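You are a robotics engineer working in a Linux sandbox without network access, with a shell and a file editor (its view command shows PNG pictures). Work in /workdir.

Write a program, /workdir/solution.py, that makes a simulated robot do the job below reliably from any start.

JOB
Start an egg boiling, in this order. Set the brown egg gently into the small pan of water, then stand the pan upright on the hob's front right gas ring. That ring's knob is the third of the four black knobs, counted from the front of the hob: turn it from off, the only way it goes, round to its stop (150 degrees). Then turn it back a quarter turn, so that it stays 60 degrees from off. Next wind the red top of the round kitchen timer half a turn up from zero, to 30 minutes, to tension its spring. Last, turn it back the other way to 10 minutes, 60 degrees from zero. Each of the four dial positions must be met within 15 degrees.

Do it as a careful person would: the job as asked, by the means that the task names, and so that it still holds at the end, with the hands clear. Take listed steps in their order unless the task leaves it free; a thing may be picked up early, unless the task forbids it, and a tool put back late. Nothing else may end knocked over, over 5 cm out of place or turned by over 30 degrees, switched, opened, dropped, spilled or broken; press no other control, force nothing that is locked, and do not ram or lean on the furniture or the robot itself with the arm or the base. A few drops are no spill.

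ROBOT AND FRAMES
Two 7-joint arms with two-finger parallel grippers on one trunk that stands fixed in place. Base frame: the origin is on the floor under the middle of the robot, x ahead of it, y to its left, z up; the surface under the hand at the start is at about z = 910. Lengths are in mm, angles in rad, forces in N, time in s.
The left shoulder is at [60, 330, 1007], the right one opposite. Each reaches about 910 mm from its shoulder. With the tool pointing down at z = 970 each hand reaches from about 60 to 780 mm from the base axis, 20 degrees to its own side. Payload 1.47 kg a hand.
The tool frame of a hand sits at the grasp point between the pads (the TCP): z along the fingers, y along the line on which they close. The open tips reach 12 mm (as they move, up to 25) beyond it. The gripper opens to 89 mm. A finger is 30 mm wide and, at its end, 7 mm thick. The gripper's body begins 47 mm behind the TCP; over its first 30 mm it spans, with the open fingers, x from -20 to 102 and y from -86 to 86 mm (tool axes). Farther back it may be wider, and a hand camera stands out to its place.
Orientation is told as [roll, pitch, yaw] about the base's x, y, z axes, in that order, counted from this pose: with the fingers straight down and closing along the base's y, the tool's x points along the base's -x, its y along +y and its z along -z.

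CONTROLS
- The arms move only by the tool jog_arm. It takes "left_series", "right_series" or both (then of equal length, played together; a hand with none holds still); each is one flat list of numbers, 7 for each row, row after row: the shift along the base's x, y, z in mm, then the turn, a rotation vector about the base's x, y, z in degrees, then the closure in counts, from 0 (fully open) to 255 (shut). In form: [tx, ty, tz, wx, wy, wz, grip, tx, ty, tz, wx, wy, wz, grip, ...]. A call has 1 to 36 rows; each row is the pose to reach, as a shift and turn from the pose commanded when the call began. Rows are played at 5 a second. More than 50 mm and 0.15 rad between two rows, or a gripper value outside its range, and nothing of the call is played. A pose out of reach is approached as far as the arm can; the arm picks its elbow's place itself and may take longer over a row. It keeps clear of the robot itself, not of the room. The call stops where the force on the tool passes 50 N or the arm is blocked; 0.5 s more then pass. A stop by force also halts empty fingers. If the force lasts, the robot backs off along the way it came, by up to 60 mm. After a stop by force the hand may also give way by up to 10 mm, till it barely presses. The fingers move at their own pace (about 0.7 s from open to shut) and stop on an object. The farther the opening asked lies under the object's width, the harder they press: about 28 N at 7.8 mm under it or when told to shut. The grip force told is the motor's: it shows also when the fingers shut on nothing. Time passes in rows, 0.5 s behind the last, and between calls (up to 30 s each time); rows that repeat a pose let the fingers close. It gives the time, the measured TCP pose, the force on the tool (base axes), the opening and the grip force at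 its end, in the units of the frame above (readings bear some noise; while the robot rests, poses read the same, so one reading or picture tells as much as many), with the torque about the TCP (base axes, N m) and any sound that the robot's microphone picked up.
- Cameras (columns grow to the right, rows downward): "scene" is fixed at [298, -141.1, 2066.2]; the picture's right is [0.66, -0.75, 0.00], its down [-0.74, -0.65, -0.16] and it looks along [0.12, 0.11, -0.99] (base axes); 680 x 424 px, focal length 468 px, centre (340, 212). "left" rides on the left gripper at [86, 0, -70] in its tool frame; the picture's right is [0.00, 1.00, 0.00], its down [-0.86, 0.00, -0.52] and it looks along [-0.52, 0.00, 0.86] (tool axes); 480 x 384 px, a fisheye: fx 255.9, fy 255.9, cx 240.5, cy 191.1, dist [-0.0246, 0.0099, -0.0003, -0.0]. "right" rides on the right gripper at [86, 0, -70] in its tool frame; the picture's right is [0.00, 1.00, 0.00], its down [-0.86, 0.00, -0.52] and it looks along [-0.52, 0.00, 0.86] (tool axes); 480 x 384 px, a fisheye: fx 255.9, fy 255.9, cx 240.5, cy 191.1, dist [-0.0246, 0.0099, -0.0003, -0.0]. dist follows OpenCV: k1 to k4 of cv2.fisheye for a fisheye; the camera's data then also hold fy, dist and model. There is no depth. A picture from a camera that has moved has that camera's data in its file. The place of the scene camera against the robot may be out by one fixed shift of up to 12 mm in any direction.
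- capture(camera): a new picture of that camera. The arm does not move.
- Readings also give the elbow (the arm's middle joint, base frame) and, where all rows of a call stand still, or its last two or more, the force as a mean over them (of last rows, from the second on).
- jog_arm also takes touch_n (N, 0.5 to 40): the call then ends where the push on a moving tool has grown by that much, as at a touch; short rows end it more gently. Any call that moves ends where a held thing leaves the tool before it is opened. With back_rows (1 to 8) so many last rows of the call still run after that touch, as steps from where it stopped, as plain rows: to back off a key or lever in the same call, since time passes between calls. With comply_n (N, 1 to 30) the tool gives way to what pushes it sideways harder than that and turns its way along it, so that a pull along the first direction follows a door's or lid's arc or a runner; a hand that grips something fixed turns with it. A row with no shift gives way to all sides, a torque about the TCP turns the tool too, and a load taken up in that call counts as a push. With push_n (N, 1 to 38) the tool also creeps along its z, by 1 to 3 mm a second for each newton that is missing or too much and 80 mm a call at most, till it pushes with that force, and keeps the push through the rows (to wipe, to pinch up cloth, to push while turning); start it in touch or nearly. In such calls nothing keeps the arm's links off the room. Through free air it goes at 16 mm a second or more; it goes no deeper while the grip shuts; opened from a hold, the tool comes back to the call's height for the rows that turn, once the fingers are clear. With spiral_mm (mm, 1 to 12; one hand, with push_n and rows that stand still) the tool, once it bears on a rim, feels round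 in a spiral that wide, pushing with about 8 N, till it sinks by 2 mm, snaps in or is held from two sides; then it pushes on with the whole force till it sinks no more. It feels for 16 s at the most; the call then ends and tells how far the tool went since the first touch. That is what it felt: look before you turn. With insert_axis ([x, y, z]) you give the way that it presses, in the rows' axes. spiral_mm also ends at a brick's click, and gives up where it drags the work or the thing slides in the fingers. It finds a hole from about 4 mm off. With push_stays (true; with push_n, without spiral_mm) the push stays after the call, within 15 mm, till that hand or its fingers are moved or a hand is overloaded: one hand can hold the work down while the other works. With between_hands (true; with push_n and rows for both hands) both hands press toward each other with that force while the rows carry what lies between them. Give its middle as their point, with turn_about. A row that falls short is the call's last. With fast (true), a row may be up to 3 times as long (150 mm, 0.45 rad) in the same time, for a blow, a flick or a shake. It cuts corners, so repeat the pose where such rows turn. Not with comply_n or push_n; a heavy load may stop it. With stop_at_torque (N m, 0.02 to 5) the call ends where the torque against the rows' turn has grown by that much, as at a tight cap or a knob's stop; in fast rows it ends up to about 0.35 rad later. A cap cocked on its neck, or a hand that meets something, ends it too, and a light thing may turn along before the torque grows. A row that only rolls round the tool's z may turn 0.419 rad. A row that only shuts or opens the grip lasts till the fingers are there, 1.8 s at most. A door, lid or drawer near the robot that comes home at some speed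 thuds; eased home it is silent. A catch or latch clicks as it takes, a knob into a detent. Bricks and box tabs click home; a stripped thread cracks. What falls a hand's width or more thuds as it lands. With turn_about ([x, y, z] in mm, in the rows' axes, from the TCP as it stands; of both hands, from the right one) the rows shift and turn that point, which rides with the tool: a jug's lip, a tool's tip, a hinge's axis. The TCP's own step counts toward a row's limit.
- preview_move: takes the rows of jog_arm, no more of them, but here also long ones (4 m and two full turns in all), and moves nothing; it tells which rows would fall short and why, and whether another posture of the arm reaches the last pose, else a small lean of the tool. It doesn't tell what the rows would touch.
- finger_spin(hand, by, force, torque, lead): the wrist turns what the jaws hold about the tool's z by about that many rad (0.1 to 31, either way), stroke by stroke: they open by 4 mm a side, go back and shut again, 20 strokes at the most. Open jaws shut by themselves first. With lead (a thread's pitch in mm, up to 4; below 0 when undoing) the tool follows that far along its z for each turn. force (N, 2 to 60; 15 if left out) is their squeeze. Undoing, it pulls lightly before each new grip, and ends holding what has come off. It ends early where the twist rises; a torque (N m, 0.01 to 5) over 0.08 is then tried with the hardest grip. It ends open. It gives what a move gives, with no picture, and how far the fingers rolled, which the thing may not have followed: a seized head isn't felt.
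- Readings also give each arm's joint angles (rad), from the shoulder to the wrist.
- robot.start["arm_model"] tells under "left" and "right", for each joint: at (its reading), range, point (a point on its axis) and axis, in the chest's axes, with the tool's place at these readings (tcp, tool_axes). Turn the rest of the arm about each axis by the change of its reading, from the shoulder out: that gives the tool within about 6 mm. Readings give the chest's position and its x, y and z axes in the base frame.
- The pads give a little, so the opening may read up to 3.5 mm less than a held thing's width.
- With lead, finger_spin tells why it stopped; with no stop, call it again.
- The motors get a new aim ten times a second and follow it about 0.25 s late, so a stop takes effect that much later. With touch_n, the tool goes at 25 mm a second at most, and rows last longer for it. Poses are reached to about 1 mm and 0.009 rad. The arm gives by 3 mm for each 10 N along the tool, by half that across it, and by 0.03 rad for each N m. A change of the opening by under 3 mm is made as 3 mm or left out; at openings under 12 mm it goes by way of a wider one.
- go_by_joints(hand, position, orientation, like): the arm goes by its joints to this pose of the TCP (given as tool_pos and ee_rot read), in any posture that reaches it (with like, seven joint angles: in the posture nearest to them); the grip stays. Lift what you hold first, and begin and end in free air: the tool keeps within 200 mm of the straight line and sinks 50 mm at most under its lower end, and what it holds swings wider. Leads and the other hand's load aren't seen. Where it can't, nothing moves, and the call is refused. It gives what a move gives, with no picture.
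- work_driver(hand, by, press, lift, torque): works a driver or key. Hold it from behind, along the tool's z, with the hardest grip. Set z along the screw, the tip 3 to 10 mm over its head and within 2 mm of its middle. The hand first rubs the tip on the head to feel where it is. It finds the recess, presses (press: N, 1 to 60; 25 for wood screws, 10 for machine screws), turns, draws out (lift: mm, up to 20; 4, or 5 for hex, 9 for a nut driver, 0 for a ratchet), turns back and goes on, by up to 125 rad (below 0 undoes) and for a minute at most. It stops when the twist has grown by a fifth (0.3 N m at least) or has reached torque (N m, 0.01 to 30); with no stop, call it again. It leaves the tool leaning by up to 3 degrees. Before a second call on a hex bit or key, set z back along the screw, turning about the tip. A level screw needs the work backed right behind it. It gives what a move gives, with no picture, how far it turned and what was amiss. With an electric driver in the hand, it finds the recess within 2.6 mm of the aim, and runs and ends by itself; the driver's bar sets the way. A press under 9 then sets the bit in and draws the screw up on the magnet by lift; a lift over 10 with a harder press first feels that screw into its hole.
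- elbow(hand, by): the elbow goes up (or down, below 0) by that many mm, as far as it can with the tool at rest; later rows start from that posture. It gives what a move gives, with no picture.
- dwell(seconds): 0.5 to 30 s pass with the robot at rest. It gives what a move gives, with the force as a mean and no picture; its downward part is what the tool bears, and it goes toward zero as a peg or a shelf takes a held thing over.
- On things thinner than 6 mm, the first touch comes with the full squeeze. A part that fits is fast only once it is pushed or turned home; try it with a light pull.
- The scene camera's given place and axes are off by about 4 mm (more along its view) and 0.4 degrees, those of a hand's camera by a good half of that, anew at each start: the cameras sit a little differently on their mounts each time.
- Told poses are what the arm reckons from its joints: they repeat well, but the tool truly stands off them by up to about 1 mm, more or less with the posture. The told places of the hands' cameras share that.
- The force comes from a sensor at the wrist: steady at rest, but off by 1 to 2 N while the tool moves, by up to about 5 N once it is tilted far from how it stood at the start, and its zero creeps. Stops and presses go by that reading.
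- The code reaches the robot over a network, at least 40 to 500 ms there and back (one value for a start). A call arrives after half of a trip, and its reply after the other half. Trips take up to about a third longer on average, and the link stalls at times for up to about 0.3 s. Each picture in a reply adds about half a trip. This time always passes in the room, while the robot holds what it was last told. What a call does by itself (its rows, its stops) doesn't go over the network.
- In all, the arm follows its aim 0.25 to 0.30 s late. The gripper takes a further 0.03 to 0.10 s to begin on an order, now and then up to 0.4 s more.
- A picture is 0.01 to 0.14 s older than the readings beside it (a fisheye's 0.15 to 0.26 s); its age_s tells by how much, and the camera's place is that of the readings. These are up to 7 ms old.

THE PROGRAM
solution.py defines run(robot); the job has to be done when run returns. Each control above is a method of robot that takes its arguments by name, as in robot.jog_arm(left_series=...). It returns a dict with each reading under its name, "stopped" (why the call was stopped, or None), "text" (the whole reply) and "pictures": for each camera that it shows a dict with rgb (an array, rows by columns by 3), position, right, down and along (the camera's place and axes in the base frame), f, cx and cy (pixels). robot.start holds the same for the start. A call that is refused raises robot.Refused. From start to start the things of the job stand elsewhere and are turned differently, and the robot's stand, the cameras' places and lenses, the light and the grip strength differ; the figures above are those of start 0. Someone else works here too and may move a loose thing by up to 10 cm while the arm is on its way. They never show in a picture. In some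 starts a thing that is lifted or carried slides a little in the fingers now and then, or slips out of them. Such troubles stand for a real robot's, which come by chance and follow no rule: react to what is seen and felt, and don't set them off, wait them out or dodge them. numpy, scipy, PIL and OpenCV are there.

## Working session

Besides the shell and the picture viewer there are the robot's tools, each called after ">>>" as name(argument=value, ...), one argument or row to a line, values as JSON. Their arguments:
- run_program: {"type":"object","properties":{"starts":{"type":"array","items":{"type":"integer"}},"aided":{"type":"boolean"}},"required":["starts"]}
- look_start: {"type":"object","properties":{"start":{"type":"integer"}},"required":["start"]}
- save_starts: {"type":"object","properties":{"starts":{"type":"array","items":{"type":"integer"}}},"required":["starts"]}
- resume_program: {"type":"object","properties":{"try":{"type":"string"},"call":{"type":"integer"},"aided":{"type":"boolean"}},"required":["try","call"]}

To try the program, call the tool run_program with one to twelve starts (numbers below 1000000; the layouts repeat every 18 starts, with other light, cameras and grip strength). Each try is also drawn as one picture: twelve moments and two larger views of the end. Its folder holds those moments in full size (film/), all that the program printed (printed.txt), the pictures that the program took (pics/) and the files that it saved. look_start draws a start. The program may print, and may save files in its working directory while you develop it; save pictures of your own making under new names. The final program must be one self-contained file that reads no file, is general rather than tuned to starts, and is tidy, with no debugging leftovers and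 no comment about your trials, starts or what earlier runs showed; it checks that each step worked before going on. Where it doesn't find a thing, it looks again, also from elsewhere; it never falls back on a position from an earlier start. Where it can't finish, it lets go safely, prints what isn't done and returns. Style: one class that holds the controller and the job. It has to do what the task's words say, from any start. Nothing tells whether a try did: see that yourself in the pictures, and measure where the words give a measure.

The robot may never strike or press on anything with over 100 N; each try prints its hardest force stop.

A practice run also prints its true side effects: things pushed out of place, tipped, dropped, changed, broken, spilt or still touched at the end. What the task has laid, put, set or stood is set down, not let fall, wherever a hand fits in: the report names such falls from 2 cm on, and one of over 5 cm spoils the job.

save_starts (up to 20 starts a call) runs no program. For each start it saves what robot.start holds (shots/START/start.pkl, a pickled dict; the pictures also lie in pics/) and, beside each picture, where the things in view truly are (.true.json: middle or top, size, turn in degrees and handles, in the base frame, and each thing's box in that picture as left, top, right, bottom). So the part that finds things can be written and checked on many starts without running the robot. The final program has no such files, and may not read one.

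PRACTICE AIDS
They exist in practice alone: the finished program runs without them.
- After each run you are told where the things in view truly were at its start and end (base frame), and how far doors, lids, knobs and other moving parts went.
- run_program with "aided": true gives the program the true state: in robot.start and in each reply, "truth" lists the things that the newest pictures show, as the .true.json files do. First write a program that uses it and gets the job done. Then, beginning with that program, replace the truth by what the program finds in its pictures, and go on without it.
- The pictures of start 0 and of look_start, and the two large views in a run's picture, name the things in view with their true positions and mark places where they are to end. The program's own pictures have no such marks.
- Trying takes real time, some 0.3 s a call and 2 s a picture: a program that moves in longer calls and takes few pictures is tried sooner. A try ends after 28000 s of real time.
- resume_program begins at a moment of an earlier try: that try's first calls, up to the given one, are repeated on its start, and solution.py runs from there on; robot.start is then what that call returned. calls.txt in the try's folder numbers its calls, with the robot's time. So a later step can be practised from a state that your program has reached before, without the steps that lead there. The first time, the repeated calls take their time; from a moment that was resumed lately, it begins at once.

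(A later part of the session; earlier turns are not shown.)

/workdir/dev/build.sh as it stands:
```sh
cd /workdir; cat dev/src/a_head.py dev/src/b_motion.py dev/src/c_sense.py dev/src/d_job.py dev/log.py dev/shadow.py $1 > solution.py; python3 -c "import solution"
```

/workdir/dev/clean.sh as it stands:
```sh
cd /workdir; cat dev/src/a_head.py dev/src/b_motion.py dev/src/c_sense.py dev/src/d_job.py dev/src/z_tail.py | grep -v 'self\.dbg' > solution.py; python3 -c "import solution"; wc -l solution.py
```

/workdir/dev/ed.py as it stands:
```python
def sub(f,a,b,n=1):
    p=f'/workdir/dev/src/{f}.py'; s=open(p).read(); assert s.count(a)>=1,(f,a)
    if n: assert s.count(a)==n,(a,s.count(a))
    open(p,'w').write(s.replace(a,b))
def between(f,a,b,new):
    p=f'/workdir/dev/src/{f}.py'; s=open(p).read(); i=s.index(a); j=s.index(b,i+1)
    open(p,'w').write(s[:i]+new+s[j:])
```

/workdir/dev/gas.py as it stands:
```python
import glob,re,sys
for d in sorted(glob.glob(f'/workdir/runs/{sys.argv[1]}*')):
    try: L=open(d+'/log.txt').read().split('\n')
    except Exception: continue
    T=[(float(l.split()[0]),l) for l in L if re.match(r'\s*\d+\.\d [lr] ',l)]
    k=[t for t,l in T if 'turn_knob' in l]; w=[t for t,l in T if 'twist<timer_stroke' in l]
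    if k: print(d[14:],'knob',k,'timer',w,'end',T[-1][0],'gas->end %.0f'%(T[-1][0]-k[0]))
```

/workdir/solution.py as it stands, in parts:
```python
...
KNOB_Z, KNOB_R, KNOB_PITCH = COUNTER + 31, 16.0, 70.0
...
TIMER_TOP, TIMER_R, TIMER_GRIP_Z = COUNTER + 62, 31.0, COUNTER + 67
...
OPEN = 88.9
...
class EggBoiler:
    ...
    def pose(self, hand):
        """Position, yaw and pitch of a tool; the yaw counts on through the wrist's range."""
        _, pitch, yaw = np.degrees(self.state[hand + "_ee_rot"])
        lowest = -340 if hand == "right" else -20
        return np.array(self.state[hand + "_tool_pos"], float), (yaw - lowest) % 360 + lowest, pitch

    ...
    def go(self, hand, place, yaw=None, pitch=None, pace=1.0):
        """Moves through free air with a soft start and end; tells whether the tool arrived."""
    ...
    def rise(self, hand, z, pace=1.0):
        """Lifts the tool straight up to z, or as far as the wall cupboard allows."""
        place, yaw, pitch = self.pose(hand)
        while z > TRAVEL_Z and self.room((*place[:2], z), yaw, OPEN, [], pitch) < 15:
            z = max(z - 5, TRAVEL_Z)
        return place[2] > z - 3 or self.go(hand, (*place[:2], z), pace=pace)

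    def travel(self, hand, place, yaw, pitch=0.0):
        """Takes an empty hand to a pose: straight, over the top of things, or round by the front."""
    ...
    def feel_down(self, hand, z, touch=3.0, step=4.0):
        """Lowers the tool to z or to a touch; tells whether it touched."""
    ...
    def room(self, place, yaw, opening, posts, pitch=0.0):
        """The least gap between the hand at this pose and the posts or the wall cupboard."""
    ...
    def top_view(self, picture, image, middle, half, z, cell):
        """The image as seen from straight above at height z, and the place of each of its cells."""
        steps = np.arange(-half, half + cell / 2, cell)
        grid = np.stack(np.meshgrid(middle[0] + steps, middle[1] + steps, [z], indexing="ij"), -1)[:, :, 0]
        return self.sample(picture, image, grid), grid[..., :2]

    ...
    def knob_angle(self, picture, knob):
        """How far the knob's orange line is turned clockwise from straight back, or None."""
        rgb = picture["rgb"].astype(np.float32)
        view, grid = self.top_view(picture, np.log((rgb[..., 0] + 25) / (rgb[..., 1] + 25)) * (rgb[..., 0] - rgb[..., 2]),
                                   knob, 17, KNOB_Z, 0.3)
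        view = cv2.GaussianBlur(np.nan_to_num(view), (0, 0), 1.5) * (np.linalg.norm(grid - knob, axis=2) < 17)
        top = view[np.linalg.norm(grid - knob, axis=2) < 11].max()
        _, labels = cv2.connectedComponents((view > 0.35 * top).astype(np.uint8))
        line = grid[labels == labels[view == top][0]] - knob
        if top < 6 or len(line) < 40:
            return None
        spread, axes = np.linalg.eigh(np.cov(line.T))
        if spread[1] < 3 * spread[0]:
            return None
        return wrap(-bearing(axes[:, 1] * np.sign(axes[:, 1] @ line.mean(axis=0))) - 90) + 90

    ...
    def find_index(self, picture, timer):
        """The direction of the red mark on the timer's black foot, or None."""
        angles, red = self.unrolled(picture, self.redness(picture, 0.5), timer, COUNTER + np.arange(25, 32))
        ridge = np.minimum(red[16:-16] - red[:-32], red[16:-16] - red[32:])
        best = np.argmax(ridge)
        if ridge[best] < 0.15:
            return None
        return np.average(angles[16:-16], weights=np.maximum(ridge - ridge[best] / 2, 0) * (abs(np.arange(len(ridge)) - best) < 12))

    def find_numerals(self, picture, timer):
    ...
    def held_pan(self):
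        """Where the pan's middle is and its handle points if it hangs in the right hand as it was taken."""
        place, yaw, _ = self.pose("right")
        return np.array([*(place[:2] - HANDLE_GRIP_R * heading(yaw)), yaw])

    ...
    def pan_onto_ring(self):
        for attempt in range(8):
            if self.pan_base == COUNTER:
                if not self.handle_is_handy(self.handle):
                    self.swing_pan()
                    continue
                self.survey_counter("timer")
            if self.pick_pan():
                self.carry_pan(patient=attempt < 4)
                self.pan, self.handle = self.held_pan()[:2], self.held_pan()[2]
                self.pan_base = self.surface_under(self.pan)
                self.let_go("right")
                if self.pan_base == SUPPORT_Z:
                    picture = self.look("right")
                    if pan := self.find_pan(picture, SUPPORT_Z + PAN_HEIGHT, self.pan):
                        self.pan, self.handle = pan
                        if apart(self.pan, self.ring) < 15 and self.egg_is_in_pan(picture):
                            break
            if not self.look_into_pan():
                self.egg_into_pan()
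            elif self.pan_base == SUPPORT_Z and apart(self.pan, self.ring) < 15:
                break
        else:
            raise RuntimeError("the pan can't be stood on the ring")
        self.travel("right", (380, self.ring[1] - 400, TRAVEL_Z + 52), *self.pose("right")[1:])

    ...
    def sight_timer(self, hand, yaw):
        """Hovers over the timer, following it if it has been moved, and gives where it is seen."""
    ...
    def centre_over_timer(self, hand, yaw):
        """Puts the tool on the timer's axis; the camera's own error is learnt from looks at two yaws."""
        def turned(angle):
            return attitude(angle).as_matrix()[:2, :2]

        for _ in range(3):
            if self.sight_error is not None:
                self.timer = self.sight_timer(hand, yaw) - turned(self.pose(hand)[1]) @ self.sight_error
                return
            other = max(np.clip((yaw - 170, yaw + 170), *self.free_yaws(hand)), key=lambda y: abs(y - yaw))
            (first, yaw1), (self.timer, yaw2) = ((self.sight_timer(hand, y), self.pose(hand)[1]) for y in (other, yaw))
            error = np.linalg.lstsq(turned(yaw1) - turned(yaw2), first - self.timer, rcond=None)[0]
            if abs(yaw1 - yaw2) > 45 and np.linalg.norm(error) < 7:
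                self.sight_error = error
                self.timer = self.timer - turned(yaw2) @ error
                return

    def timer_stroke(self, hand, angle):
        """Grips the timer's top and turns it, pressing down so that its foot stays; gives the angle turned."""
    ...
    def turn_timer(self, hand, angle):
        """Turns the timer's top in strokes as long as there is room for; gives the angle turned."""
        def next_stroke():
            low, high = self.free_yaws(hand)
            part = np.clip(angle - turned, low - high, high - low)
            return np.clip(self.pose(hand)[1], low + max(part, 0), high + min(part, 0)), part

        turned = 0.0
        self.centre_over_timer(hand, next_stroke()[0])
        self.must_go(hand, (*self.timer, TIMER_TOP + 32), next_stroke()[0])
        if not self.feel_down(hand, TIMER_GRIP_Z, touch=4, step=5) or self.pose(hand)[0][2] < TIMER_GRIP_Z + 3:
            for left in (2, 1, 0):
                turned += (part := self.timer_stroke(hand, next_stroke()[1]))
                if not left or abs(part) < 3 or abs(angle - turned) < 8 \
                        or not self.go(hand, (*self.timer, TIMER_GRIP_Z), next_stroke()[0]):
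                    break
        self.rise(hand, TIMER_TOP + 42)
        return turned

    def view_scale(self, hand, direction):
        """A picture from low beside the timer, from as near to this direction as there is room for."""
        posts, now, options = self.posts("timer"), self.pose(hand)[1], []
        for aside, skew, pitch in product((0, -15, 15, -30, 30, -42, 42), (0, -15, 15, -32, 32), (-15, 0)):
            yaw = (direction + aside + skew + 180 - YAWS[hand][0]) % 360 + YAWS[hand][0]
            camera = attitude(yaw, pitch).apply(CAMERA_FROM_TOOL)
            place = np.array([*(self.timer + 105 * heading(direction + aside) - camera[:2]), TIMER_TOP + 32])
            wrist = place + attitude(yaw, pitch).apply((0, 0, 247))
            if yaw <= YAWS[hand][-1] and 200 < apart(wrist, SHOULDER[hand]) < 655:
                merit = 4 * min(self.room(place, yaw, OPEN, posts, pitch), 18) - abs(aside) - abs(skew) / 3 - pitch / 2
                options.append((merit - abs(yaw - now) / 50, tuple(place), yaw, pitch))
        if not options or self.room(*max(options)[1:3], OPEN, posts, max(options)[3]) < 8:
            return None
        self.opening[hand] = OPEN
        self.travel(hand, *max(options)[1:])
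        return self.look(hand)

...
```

```bash
cd /workdir && python3 - <<'E'
import sys; sys.path.insert(0,'/workdir/dev')
from ed import *
A,B,C,D='a_head','b_motion','c_sense','d_job'
sub(C,'''        view, grid = self.top_view(picture, np.log((rgb[..., 0] + 25) / (rgb[..., 1] + 25)) * (rgb[..., 0] - rgb[..., 2]),
                                   knob, 17, KNOB_Z, 0.3)
''','''        orange = np.log((rgb[..., 0] + 25) / (rgb[..., 1] + 25)) * (rgb[..., 0] - rgb[..., 2])
        view, grid = self.top_view(picture, orange, knob, 17, KNOB_Z, 0.3)
''')
sub(C,'''        return np.average(angles[16:-16], weights=np.maximum(ridge - ridge[best] / 2, 0) * (abs(np.arange(len(ridge)) - best) < 12))
''','''        weights = np.maximum(ridge - ridge[best] / 2, 0) * (abs(np.arange(len(ridge)) - best) < 12)
        return np.average(angles[16:-16], weights=weights)
''')
sub(D,'''            (first, yaw1), (self.timer, yaw2) = ((self.sight_timer(hand, y), self.pose(hand)[1]) for y in (other, yaw))
''','''            first, yaw1 = self.sight_timer(hand, other), self.pose(hand)[1]
            self.timer, yaw2 = self.sight_timer(hand, yaw), self.pose(hand)[1]
''')
sub(D,'''                merit = 4 * min(self.room(place, yaw, OPEN, posts, pitch), 18) - abs(aside) - abs(skew) / 3 - pitch / 2
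                options.append((merit - abs(yaw - now) / 50, tuple(place), yaw, pitch))
        if not options or self.room(*max(options)[1:3], OPEN, posts, max(options)[3]) < 8:
            return None
        self.opening[hand] = OPEN
        self.travel(hand, *max(options)[1:])
''','''                room = self.room(place, yaw, OPEN, posts, pitch)
                merit = 4 * min(room, 18) - abs(aside) - abs(skew) / 3 - pitch / 2 - abs(yaw - now) / 50
                options.append((merit, room, tuple(place), yaw, pitch))
        if not options or max(options)[1] < 8:
            return None
        self.opening[hand] = OPEN
        self.travel(hand, *max(options)[2:])
''')
sub(D,'''                self.pan, self.handle = self.held_pan()[:2], self.held_pan()[2]
''','''                pan = self.held_pan()
                self.pan, self.handle = pan[:2], pan[2]
''')
between(D,'        if not self.feel_down(hand, TIMER_GRIP_Z, touch=4, step=5) or','        self.rise(hand, TIMER_TOP + 42)\n        return turned',
'''        self.feel_down(hand, TIMER_GRIP_Z, touch=4, step=5)
        for stroke in range(3 if self.pose(hand)[0][2] < TIMER_GRIP_Z + 3 else 0):
            if stroke and not self.go(hand, (*self.timer, TIMER_GRIP_Z), next_stroke()[0]):
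                break
            gained = self.timer_stroke(hand, next_stroke()[1])
            turned += gained
            if abs(gained) < 3 or abs(angle - turned) < 8:
                break
''')
E
sh dev/clean.sh; cp solution.py dev/clean_v3.py; sh dev/build.sh; awk 'length>118{print FILENAME": "FNR": "length}' dev/src/*.py
```

```text
1218 solution.py
```

>>> run_program(
  starts=[2,54,55,57,60,62],
)

```text
start 2: the simulator could not run this start; take another

start 54: the program ran to its end; ended at 228 s after 114 calls; force stops 0; side effects: none; picture: runs/034_start54/film.png
truly, at the start (base frame, mm): egg middle [301.0, -77.0, 929.0], turned -93.0 degrees; milk pan top [527.0, -193.0, 915.0], turned -58.0 degrees; milk pan middle [564.0, -258.0, 959.0], turned -58.0 degrees; front right gas ring top [480.0, 330.0, 953.0], turned -90.0 degrees; front right hob knob middle [550.0, 162.0, 929.0], turned to 0.0 degrees (shut 0.0, open 150.0); dial middle [436.0, 51.0, 958.0], turned to 0.0 degrees (shut 0.0, open 355.0); cork middle [370.0, -270.0, 928.0], turned -90.0 degrees; front left hob knob middle [410.0, 162.0, 929.0], turned to 0.0 degrees (shut 0.0, open 150.0); kitchen timer middle [436.0, 51.0, 927.0], turned -70.0 degrees; back left hob knob middle [480.0, 162.0, 929.0], turned to 0.0 degrees (shut 0.0, open 150.0); right pan support middle [600.0, 330.0, 935.0], turned -90.0 degrees; back right hob knob middle [620.0, 162.0, 929.0], turned to 0.0 degrees (shut 0.0, open 150.0)
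truly, at the end (base frame, mm): egg middle [484.0, 334.0, 977.0], turned 175.0 degrees; milk pan top [483.0, 328.0, 958.0], turned -147.0 degrees; milk pan middle [419.0, 290.0, 1002.0], turned -147.0 degrees; front right gas ring top [480.0, 330.0, 953.0], turned -90.0 degrees; front right hob knob middle [550.0, 162.0, 929.0], turned to 60.8 degrees (shut 0.0, open 150.0); dial middle [432.0, 47.0, 958.0], turned to 62.4 degrees (shut 0.0, open 355.0); cork middle [370.0, -270.0, 928.0], turned -90.0 degrees; left pan support middle [600.0, 575.0, 935.0], turned -90.0 degrees; right pan support middle [600.0, 330.0, 935.0], turned -90.0 degrees; front left hob knob middle [410.0, 162.0, 929.0], turned to 0.0 degrees (shut 0.0, open 150.0)
truly, parts that move: front right hob knob turns from 0 (shut) to 150 (open) degrees: 0 at the start, 0 to 150 on the way, 60.8 at the end; dial turns from 0 (shut) to 355 (open) degrees: 0 at the start, 0 to 180.2 on the way, 62.4 at the end; front left hob knob turns from 0 (shut) to 150 (open) degrees: 0 at the start, 0 to 0 on the way, 0 at the end; back left hob knob turns from 0 (shut) to 150 (open) degrees: 0 at the start, 0 to 0 on the way, 0 at the end; back right hob knob turns from 0 (shut) to 150 (open) degrees: 0 at the start, 0 to 0 on the way, 0 at the end; dishwasher door turns from 0 (shut) to 88 (open) degrees: -0 at the start, -0 to -0 on the way, -0 at the end
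Done: the egg is in the pan on the ring, the gas is on and the timer runs.

start 55: the program ran to its end; ended at 246 s after 134 calls; force stops 0; side effects: none; picture: runs/034_start55/film.png
truly, at the start (base frame, mm): egg middle [375.0, -216.0, 929.0], turned 3.0 degrees; milk pan top [548.0, -279.0, 915.0], turned 6.0 degrees; milk pan middle [623.0, -275.0, 959.0], turned 6.0 degrees; front right gas ring top [530.0, 280.0, 953.0], turned -90.0 degrees; front right hob knob middle [600.0, 112.0, 929.0], turned to 0.0 degrees (shut 0.0, open 150.0); dial middle [603.0, -104.0, 958.0], turned to 0.0 degrees (shut 0.0, open 355.0); front left hob knob middle [460.0, 112.0, 929.0], turned to 0.0 degrees (shut 0.0, open 150.0); back left hob knob middle [530.0, 112.0, 929.0], turned to 0.0 degrees (shut 0.0, open 150.0); cork middle [420.0, -320.0, 928.0], turned -90.0 degrees; kitchen timer middle [603.0, -104.0, 927.0], turned -51.0 degrees; back right hob knob middle [670.0, 112.0, 929.0], turned to 0.0 degrees (shut 0.0, open 150.0); oven temperature dial middle [340.0, 265.0, 819.0], turned to 0.0 degrees (shut 0.0, open 250.0); right pan support middle [650.0, 280.0, 935.0], turned -90.0 degrees
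truly, at the end (base frame, mm): egg middle [527.0, 295.0, 977.0], turned -101.0 degrees; milk pan top [529.0, 280.0, 958.0], turned -145.0 degrees; milk pan middle [465.0, 240.0, 1002.0], turned -145.0 degrees; front right gas ring top [530.0, 280.0, 953.0], turned -90.0 degrees; front right hob knob middle [600.0, 112.0, 929.0], turned to 59.8 degrees (shut 0.0, open 150.0); dial middle [597.0, -106.0, 958.0], turned to 62.3 degrees (shut 0.0, open 355.0); cork middle [420.0, -320.0, 928.0], turned -90.0 degrees; left pan support middle [650.0, 525.0, 935.0], turned -90.0 degrees; air fryer timer dial middle [528.0, 885.0, 1140.0], turned to 0.0 degrees (shut 0.0, open 270.0); kitchen timer middle [597.0, -106.0, 927.0], turned -51.0 degrees
truly, parts that move: front right hob knob turns from 0 (shut) to 150 (open) degrees: 0 at the start, 0 to 148.9 on the way, 59.8 at the end; dial turns from 0 (shut) to 355 (open) degrees: 0 at the start, 0 to 181.7 on the way, 62.3 at the end; front left hob knob turns from 0 (shut) to 150 (open) degrees: 0 at the start, 0 to 0 on the way, 0 at the end; back left hob knob turns from 0 (shut) to 150 (open) degrees: 0 at the start, 0 to 0 on the way, 0 at the end; back right hob knob turns from 0 (shut) to 150 (open) degrees: 0 at the start, 0 to 0 on the way, 0 at the end; oven temperature dial turns from 0 (shut) to 250 (open) degrees: 0 at the start, 0 to 0 on the way, 0 at the end; oven function dial turns from 0 (shut) to 160 (open) degrees: 45 at the start, 45 to 45 on the way, 45 at the end; dishwasher door turns from 0 (shut) to 88 (open) degrees: -0 at the start, -0 to -0 on the way, -0 at the end
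Done: the egg is in the pan on the ring, the gas is on and the timer runs.

start 57: the program ran to its end; ended at 221 s after 120 calls; force stops 0; side effects: none; picture: runs/034_start57/film.png
truly, at the start (base frame, mm): egg middle [399.0, -125.0, 930.0], turned -30.0 degrees; milk pan top [563.0, -244.0, 915.0], turned -83.0 degrees; milk pan middle [569.0, -319.0, 959.0], turned -83.0 degrees; front right gas ring top [480.0, 280.0, 953.0], turned -90.0 degrees; front right hob knob middle [550.0, 112.0, 929.0], turned to 0.0 degrees (shut 0.0, open 150.0); dial middle [366.0, -75.0, 958.0], turned to 0.0 degrees (shut 0.0, open 355.0); kitchen timer middle [366.0, -75.0, 927.0], turned 79.0 degrees; front left hob knob middle [410.0, 112.0, 929.0], turned to 0.0 degrees (shut 0.0, open 150.0); back left hob knob middle [480.0, 112.0, 929.0], turned to 0.0 degrees (shut 0.0, open 150.0); cork middle [370.0, -320.0, 928.0], turned -90.0 degrees
truly, at the end (base frame, mm): egg middle [487.0, 279.0, 978.0], turned -46.0 degrees; milk pan top [482.0, 274.0, 958.0], turned -145.0 degrees; milk pan middle [418.0, 234.0, 1002.0], turned -145.0 degrees; front right gas ring top [480.0, 280.0, 953.0], turned -90.0 degrees; front right hob knob middle [550.0, 112.0, 929.0], turned to 60.1 degrees (shut 0.0, open 150.0); dial middle [363.0, -80.0, 958.0], turned to 59.8 degrees (shut 0.0, open 355.0); cork middle [370.0, -320.0, 928.0], turned -90.0 degrees; kitchen timer middle [363.0, -80.0, 927.0], turned 79.0 degrees; left pan support middle [600.0, 525.0, 935.0], turned -90.0 degrees; air fryer timer dial middle [478.0, 885.0, 1140.0], turned to 0.0 degrees (shut 0.0, open 270.0); right pan support middle [600.0, 280.0, 935.0], turned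 -90.0 degrees
truly, parts that move: front right hob knob turns from 0 (shut) to 150 (open) degrees: 0 at the start, 0 to 149.9 on the way, 60.1 at the end; dial turns from 0 (shut) to 355 (open) degrees: 0 at the start, 0 to 179.7 on the way, 59.8 at the end; front left hob knob turns from 0 (shut) to 150 (open) degrees: 0 at the start, 0 to 0 on the way, 0 at the end; back left hob knob turns from 0 (shut) to 150 (open) degrees: 0 at the start, 0 to 0 on the way, 0 at the end; oven temperature dial turns from 0 (shut) to 250 (open) degrees: 0 at the start, 0 to 0 on the way, 0 at the end; back right hob knob turns from 0 (shut) to 150 (open) degrees: 0 at the start, 0 to 0 on the way, 0 at the end; oven function dial turns from 0 (shut) to 160 (open) degrees: 45 at the start, 45 to 45 on the way, 45 at the end; dishwasher door turns from 0 (shut) to 88 (open) degrees: -0 at the start, -0 to -0 on the way, -0 at the end
Done: the egg is in the pan on the ring, the gas is on and the timer runs.

start 60: the program ran to its end; ended at 292 s after 138 calls; force stops 0; side effects: none; picture: runs/034_start60/film.png
truly, at the start (base frame, mm): egg middle [423.0, -278.0, 929.0], turned 53.0 degrees; milk pan top [676.0, -263.0, 915.0], turned -176.0 degrees; milk pan middle [601.0, -264.0, 959.0], turned -176.0 degrees; front right gas ring top [530.0, 230.0, 953.0], turned -90.0 degrees; front right hob knob middle [600.0, 62.0, 929.0], turned to 0.0 degrees (shut 0.0, open 150.0); dial middle [367.0, -96.0, 958.0], turned to 0.0 degrees (shut 0.0, open 355.0); front left hob knob middle [460.0, 62.0, 929.0], turned to 0.0 degrees (shut 0.0, open 150.0); back left hob knob middle [530.0, 62.0, 929.0], turned to 0.0 degrees (shut 0.0, open 150.0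); kitchen timer middle [367.0, -96.0, 927.0], turned -90.0 degrees; cork middle [420.0, -370.0, 928.0], turned -90.0 degrees; back right hob knob middle [670.0, 62.0, 929.0], turned to 0.0 degrees (shut 0.0, open 150.0); right pan support middle [650.0, 230.0, 935.0], turned -90.0 degrees; oven temperature dial middle [340.0, 215.0, 819.0], turned to 0.0 degrees (shut 0.0, open 250.0)
truly, at the end (base frame, mm): egg middle [506.0, 211.0, 977.0], turned 86.0 degrees; milk pan top [529.0, 227.0, 958.0], turned -145.0 degrees; milk pan middle [465.0, 187.0, 1002.0], turned -145.0 degrees; front right gas ring top [530.0, 230.0, 953.0], turned -90.0 degrees; front right hob knob middle [600.0, 62.0, 929.0], turned to 59.5 degrees (shut 0.0, open 150.0); dial middle [364.0, -97.0, 958.0], turned to 61.4 degrees (shut 0.0, open 355.0); cork middle [420.0, -370.0, 928.0], turned -90.0 degrees; kitchen timer middle [364.0, -97.0, 927.0], turned -90.0 degrees; air fryer timer dial middle [528.0, 835.0, 1140.0], turned to 0.0 degrees (shut 0.0, open 270.0); left pan support middle [650.0, 475.0, 935.0], turned -90.0 degrees
truly, parts that move: front right hob knob turns from 0 (shut) to 150 (open) degrees: 0 at the start, 0 to 149.8 on the way, 59.5 at the end; dial turns from 0 (shut) to 355 (open) degrees: 0 at the start, 0 to 179 on the way, 61.4 at the end; front left hob knob turns from 0 (shut) to 150 (open) degrees: 0 at the start, 0 to 0 on the way, 0 at the end; back left hob knob turns from 0 (shut) to 150 (open) degrees: 0 at the start, 0 to 0 on the way, 0 at the end; back right hob knob turns from 0 (shut) to 150 (open) degrees: 0 at the start, 0 to 0 on the way, 0 at the end; oven temperature dial turns from 0 (shut) to 250 (open) degrees: 0 at the start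, 0 to 0 on the way, 0 at the end; oven function dial turns from 0 (shut) to 160 (open) degrees: 45 at the start, 45 to 45 on the way, 45 at the end; dishwasher door turns from 0 (shut) to 88 (open) degrees: -0 at the start, -0 to -0 on the way, -0 at the end
Done: the egg is in the pan on the ring, the gas is on and the timer runs.

start 62: the program ran to its end; ended at 219 s after 117 calls; force stops 0; side effects: none; picture: runs/034_start62/film.png
truly, at the start (base frame, mm): egg middle [352.0, -192.0, 930.0], turned 149.0 degrees; milk pan top [540.0, -180.0, 915.0], turned -90.0 degrees; milk pan middle [536.0, -255.0, 959.0], turned -90.0 degrees; front right gas ring top [480.0, 330.0, 953.0], turned -90.0 degrees; front right hob knob middle [550.0, 162.0, 929.0], turned to 0.0 degrees (shut 0.0, open 150.0); dial middle [432.0, -61.0, 958.0], turned to 0.0 degrees (shut 0.0, open 355.0); front left hob knob middle [410.0, 162.0, 929.0], turned to 0.0 degrees (shut 0.0, open 150.0); kitchen timer middle [432.0, -61.0, 927.0], turned -97.0 degrees; cork middle [370.0, -270.0, 928.0], turned -90.0 degrees; back left hob knob middle [480.0, 162.0, 929.0], turned to 0.0 degrees (shut 0.0, open 150.0)
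truly, at the end (base frame, mm): egg middle [474.0, 331.0, 978.0], turned 95.0 degrees; milk pan top [481.0, 332.0, 958.0], turned -145.0 degrees; milk pan middle [417.0, 292.0, 1002.0], turned -145.0 degrees; front right gas ring top [480.0, 330.0, 953.0], turned -90.0 degrees; front right hob knob middle [550.0, 162.0, 929.0], turned to 60.3 degrees (shut 0.0, open 150.0); dial middle [428.0, -63.0, 958.0], turned to 60.2 degrees (shut 0.0, open 355.0); cork middle [370.0, -270.0, 928.0], turned -90.0 degrees; left pan support middle [600.0, 575.0, 935.0], turned -90.0 degrees; kitchen timer middle [428.0, -63.0, 927.0], turned -98.0 degrees; right pan support middle [600.0, 330.0, 935.0], turned -90.0 degrees; front left hob knob middle [410.0, 162.0, 929.0], turned to 0.0 degrees (shut 0.0, open 150.0); air fryer timer dial middle [478.0, 935.0, 1140.0], turned to 0.0 degrees (shut 0.0, open 270.0)
truly, parts that move: front right hob knob turns from 0 (shut) to 150 (open) degrees: 0 at the start, 0 to 148.9 on the way, 60.3 at the end; dial turns from 0 (shut) to 355 (open) degrees: 0 at the start, 0 to 179.7 on the way, 60.2 at the end; front left hob knob turns from 0 (shut) to 150 (open) degrees: 0 at the start, 0 to 0 on the way, 0 at the end; back left hob knob turns from 0 (shut) to 150 (open) degrees: 0 at the start, 0 to 0 on the way, 0 at the end; back right hob knob turns from 0 (shut) to 150 (open) degrees: 0 at the start, 0 to 0 on the way, 0 at the end; oven temperature dial turns from 0 (shut) to 250 (open) degrees: 0 at the start, 0 to 0 on the way, 0 at the end; oven function dial turns from 0 (shut) to 160 (open) degrees: 45 at the start, 45 to 45 on the way, 45 at the end; dishwasher door turns from 0 (shut) to 88 (open) degrees: -0 at the start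, -0 to -0 on the way, -0 at the end
Done: the egg is in the pan on the ring, the gas is on and the timer runs.
```

```bash
cd /workdir; ls; python3 dev/scan.py 034 2>&1 | head -80; python3 dev/gas.py 034
```

```text
dev
pics
runs
shots
solution.py
start0
== 034_start54 30 looks
    167.0 l hold<fingers<let_go n3 p [549.6, 161.7, 945.5] y 136.7 pt -0.5 F [0.0, 0.5, 0.5] M [-0.06, -0.01, -0.01] w 52.4/52 gf 0 ['heard: click']
   burner 0.48 | by 2 2 2 | pan 0.7 0.81 0.88 0.82 0.87 0.83 0.73 | held_pan 0.75 0.74 0.73 0.69 0.65 | index 0.71 0.82 0.71 | tm [200.3, 0.69] 180.1 [-161.6, -0.16] -117.6 [-162.6, 1.47] | knob 0.63 0.58
== 034_start55 34 looks
  none find_timer 4 pick_egg<egg_into_pan None
  none find_index 20 view_scale<find_marks<read_scale 0.01
  none find_index 21 view_scale<find_marks<read_scale 0.01
   burner 0.46 | by 3 4 3 | pan 0.63 0.82 0.74 0.83 0.85 0.76 0.81 0.85 0.76 | held_pan 0.74 0.76 0.76 0.6 0.63 | index 0.78 0.82 0.74 | tm [-141.8, -0.07] 180.2 [-141.8, 0.93] -118.7 [-141.4, 2.77] | knob 0.64 0.62
== 034_start57 33 looks
  none find_index 18 view_scale<find_marks<read_scale 0.01
  none find_numerals 18 view_scale<find_marks<read_scale [0.19, 0.32, 34.5]
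  none find_index 19 view_scale<find_marks<read_scale 0.01
  none find_index 20 view_scale<find_marks<read_scale 0.01
   burner 0.47 | by 3 3 3 | pan 0.66 0.8 0.85 0.79 0.8 0.83 0.77 | held_pan 0.74 0.75 0.74 0.61 0.6 | index 0.86 0.83 0.87 | tm [-11.8, 1.15] 179.9 [-12.0, 0.28] -118.3 [-12.1, -0.51] | knob 0.65 0.61
== 034_start60 36 looks
  none find_index 33 view_scale<find_marks<read_scale 0.01
   burner 0.42 | by 4 3 3 3 | pan 0.74 0.91 0.89 0.92 0.89 0.84 0.87 0.88 0.85 0.79 | held_pan 0.7 0.86 0.75 0.7 0.7 0.63 | index 0.7 0.17 0.75 | tm [180.9, -0.13] 179.8 [178.2, -3.2] -114.7 [180.7, 1.36] | knob 0.62 0.62
== 034_start62 31 looks
  none find_timer 4 pick_egg<egg_into_pan None
  none find_numerals 28 view_scale<find_marks<read_scale [1.45, 0.41, 46.0]
   burner 0.48 | by 3 4 3 | pan 0.76 0.78 0.61 0.78 0.81 0.82 0.75 | held_pan 0.74 0.74 0.71 0.7 0.65 | index 0.84 0.88 0.78 0.9 | tm [173.4, 0.01] 179.9 [173.6, -1.67] -116.1 [-187.6, 0.57] | knob 0.64 0.62
034_start54 knob [155.8, 160.8, 165.0] timer [191.9, 212.7] end 227.7 gas->end 72
034_start55 knob [180.6, 183.8, 187.7] timer [213.3, 232.3] end 246.3 gas->end 66
034_start57 knob [159.1, 163.3, 167.2] timer [191.5, 209.7] end 220.6 gas->end 62
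034_start60 knob [209.2, 213.4, 218.2] timer [248.2, 280.2] end 291.3 gas->end 82
034_start62 knob [148.7, 152.1, 156.2] timer [182.6, 209.0] end 218.4 gas->end 70
```

```bash
cd /workdir; cat dev/clean.sh; cat dev/build.sh; cat dev/lg.sh; ls dev dev/src
```

```text
cd /workdir; cat dev/src/a_head.py dev/src/b_motion.py dev/src/c_sense.py dev/src/d_job.py dev/src/z_tail.py | grep -v 'self\.dbg' > solution.py; python3 -c "import solution"; wc -l solution.py
cd /workdir; cat dev/src/a_head.py dev/src/b_motion.py dev/src/c_sense.py dev/src/d_job.py dev/log.py dev/shadow.py $1 > solution.py; python3 -c "import solution"
# usage: lg.sh rundir [grep pattern] [width]
D=$(ls -d /workdir/runs/$1* | tail -1)
sed -e 's/ pt -\?0\.[0-9]//' -e 's/\[\([-0-9.]*\), \([-0-9.]*\), \([-0-9.]*\)\]/(\1 \2 \3)/g' -e 's/\.0\([ )]\)/\1/g' -e 's/ (right hand)//' -e 's/ (left hand)//' -e 's/the force on the tool changed.*/TOUCH/' $D/log.txt | tr -s ' ' | grep -E "${2:-.}" | cut -c1-${3:-220}
dev:
aided.py
base.py
build.sh
clean.sh
clean_v3.py
data.py
e1.py
e10.py
e11.py
e12.py
e13.py
e14.py
e15.py
e16.py
e17.py
e18.py
e19.py
e2.py
e20.py
e3.py
e4.py
e5.py
e6.py
e7.py
e8.py
e9.py
ed.py
ev.py
ev1.py
gas.py
geo.py
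last.sh
last_faulty.py
lg.sh
log.py
m.png
mont.py
r0.png
r1.png
sc0.png
sc1.png
sc2.png
scan.py
shadow.py
src
src_v1
src_v2
summ.py
x1.py
x2.py
x3.py
x4.py

dev/src:
a_head.py
b_motion.py
c_sense.py
d_job.py
z_tail.py
```

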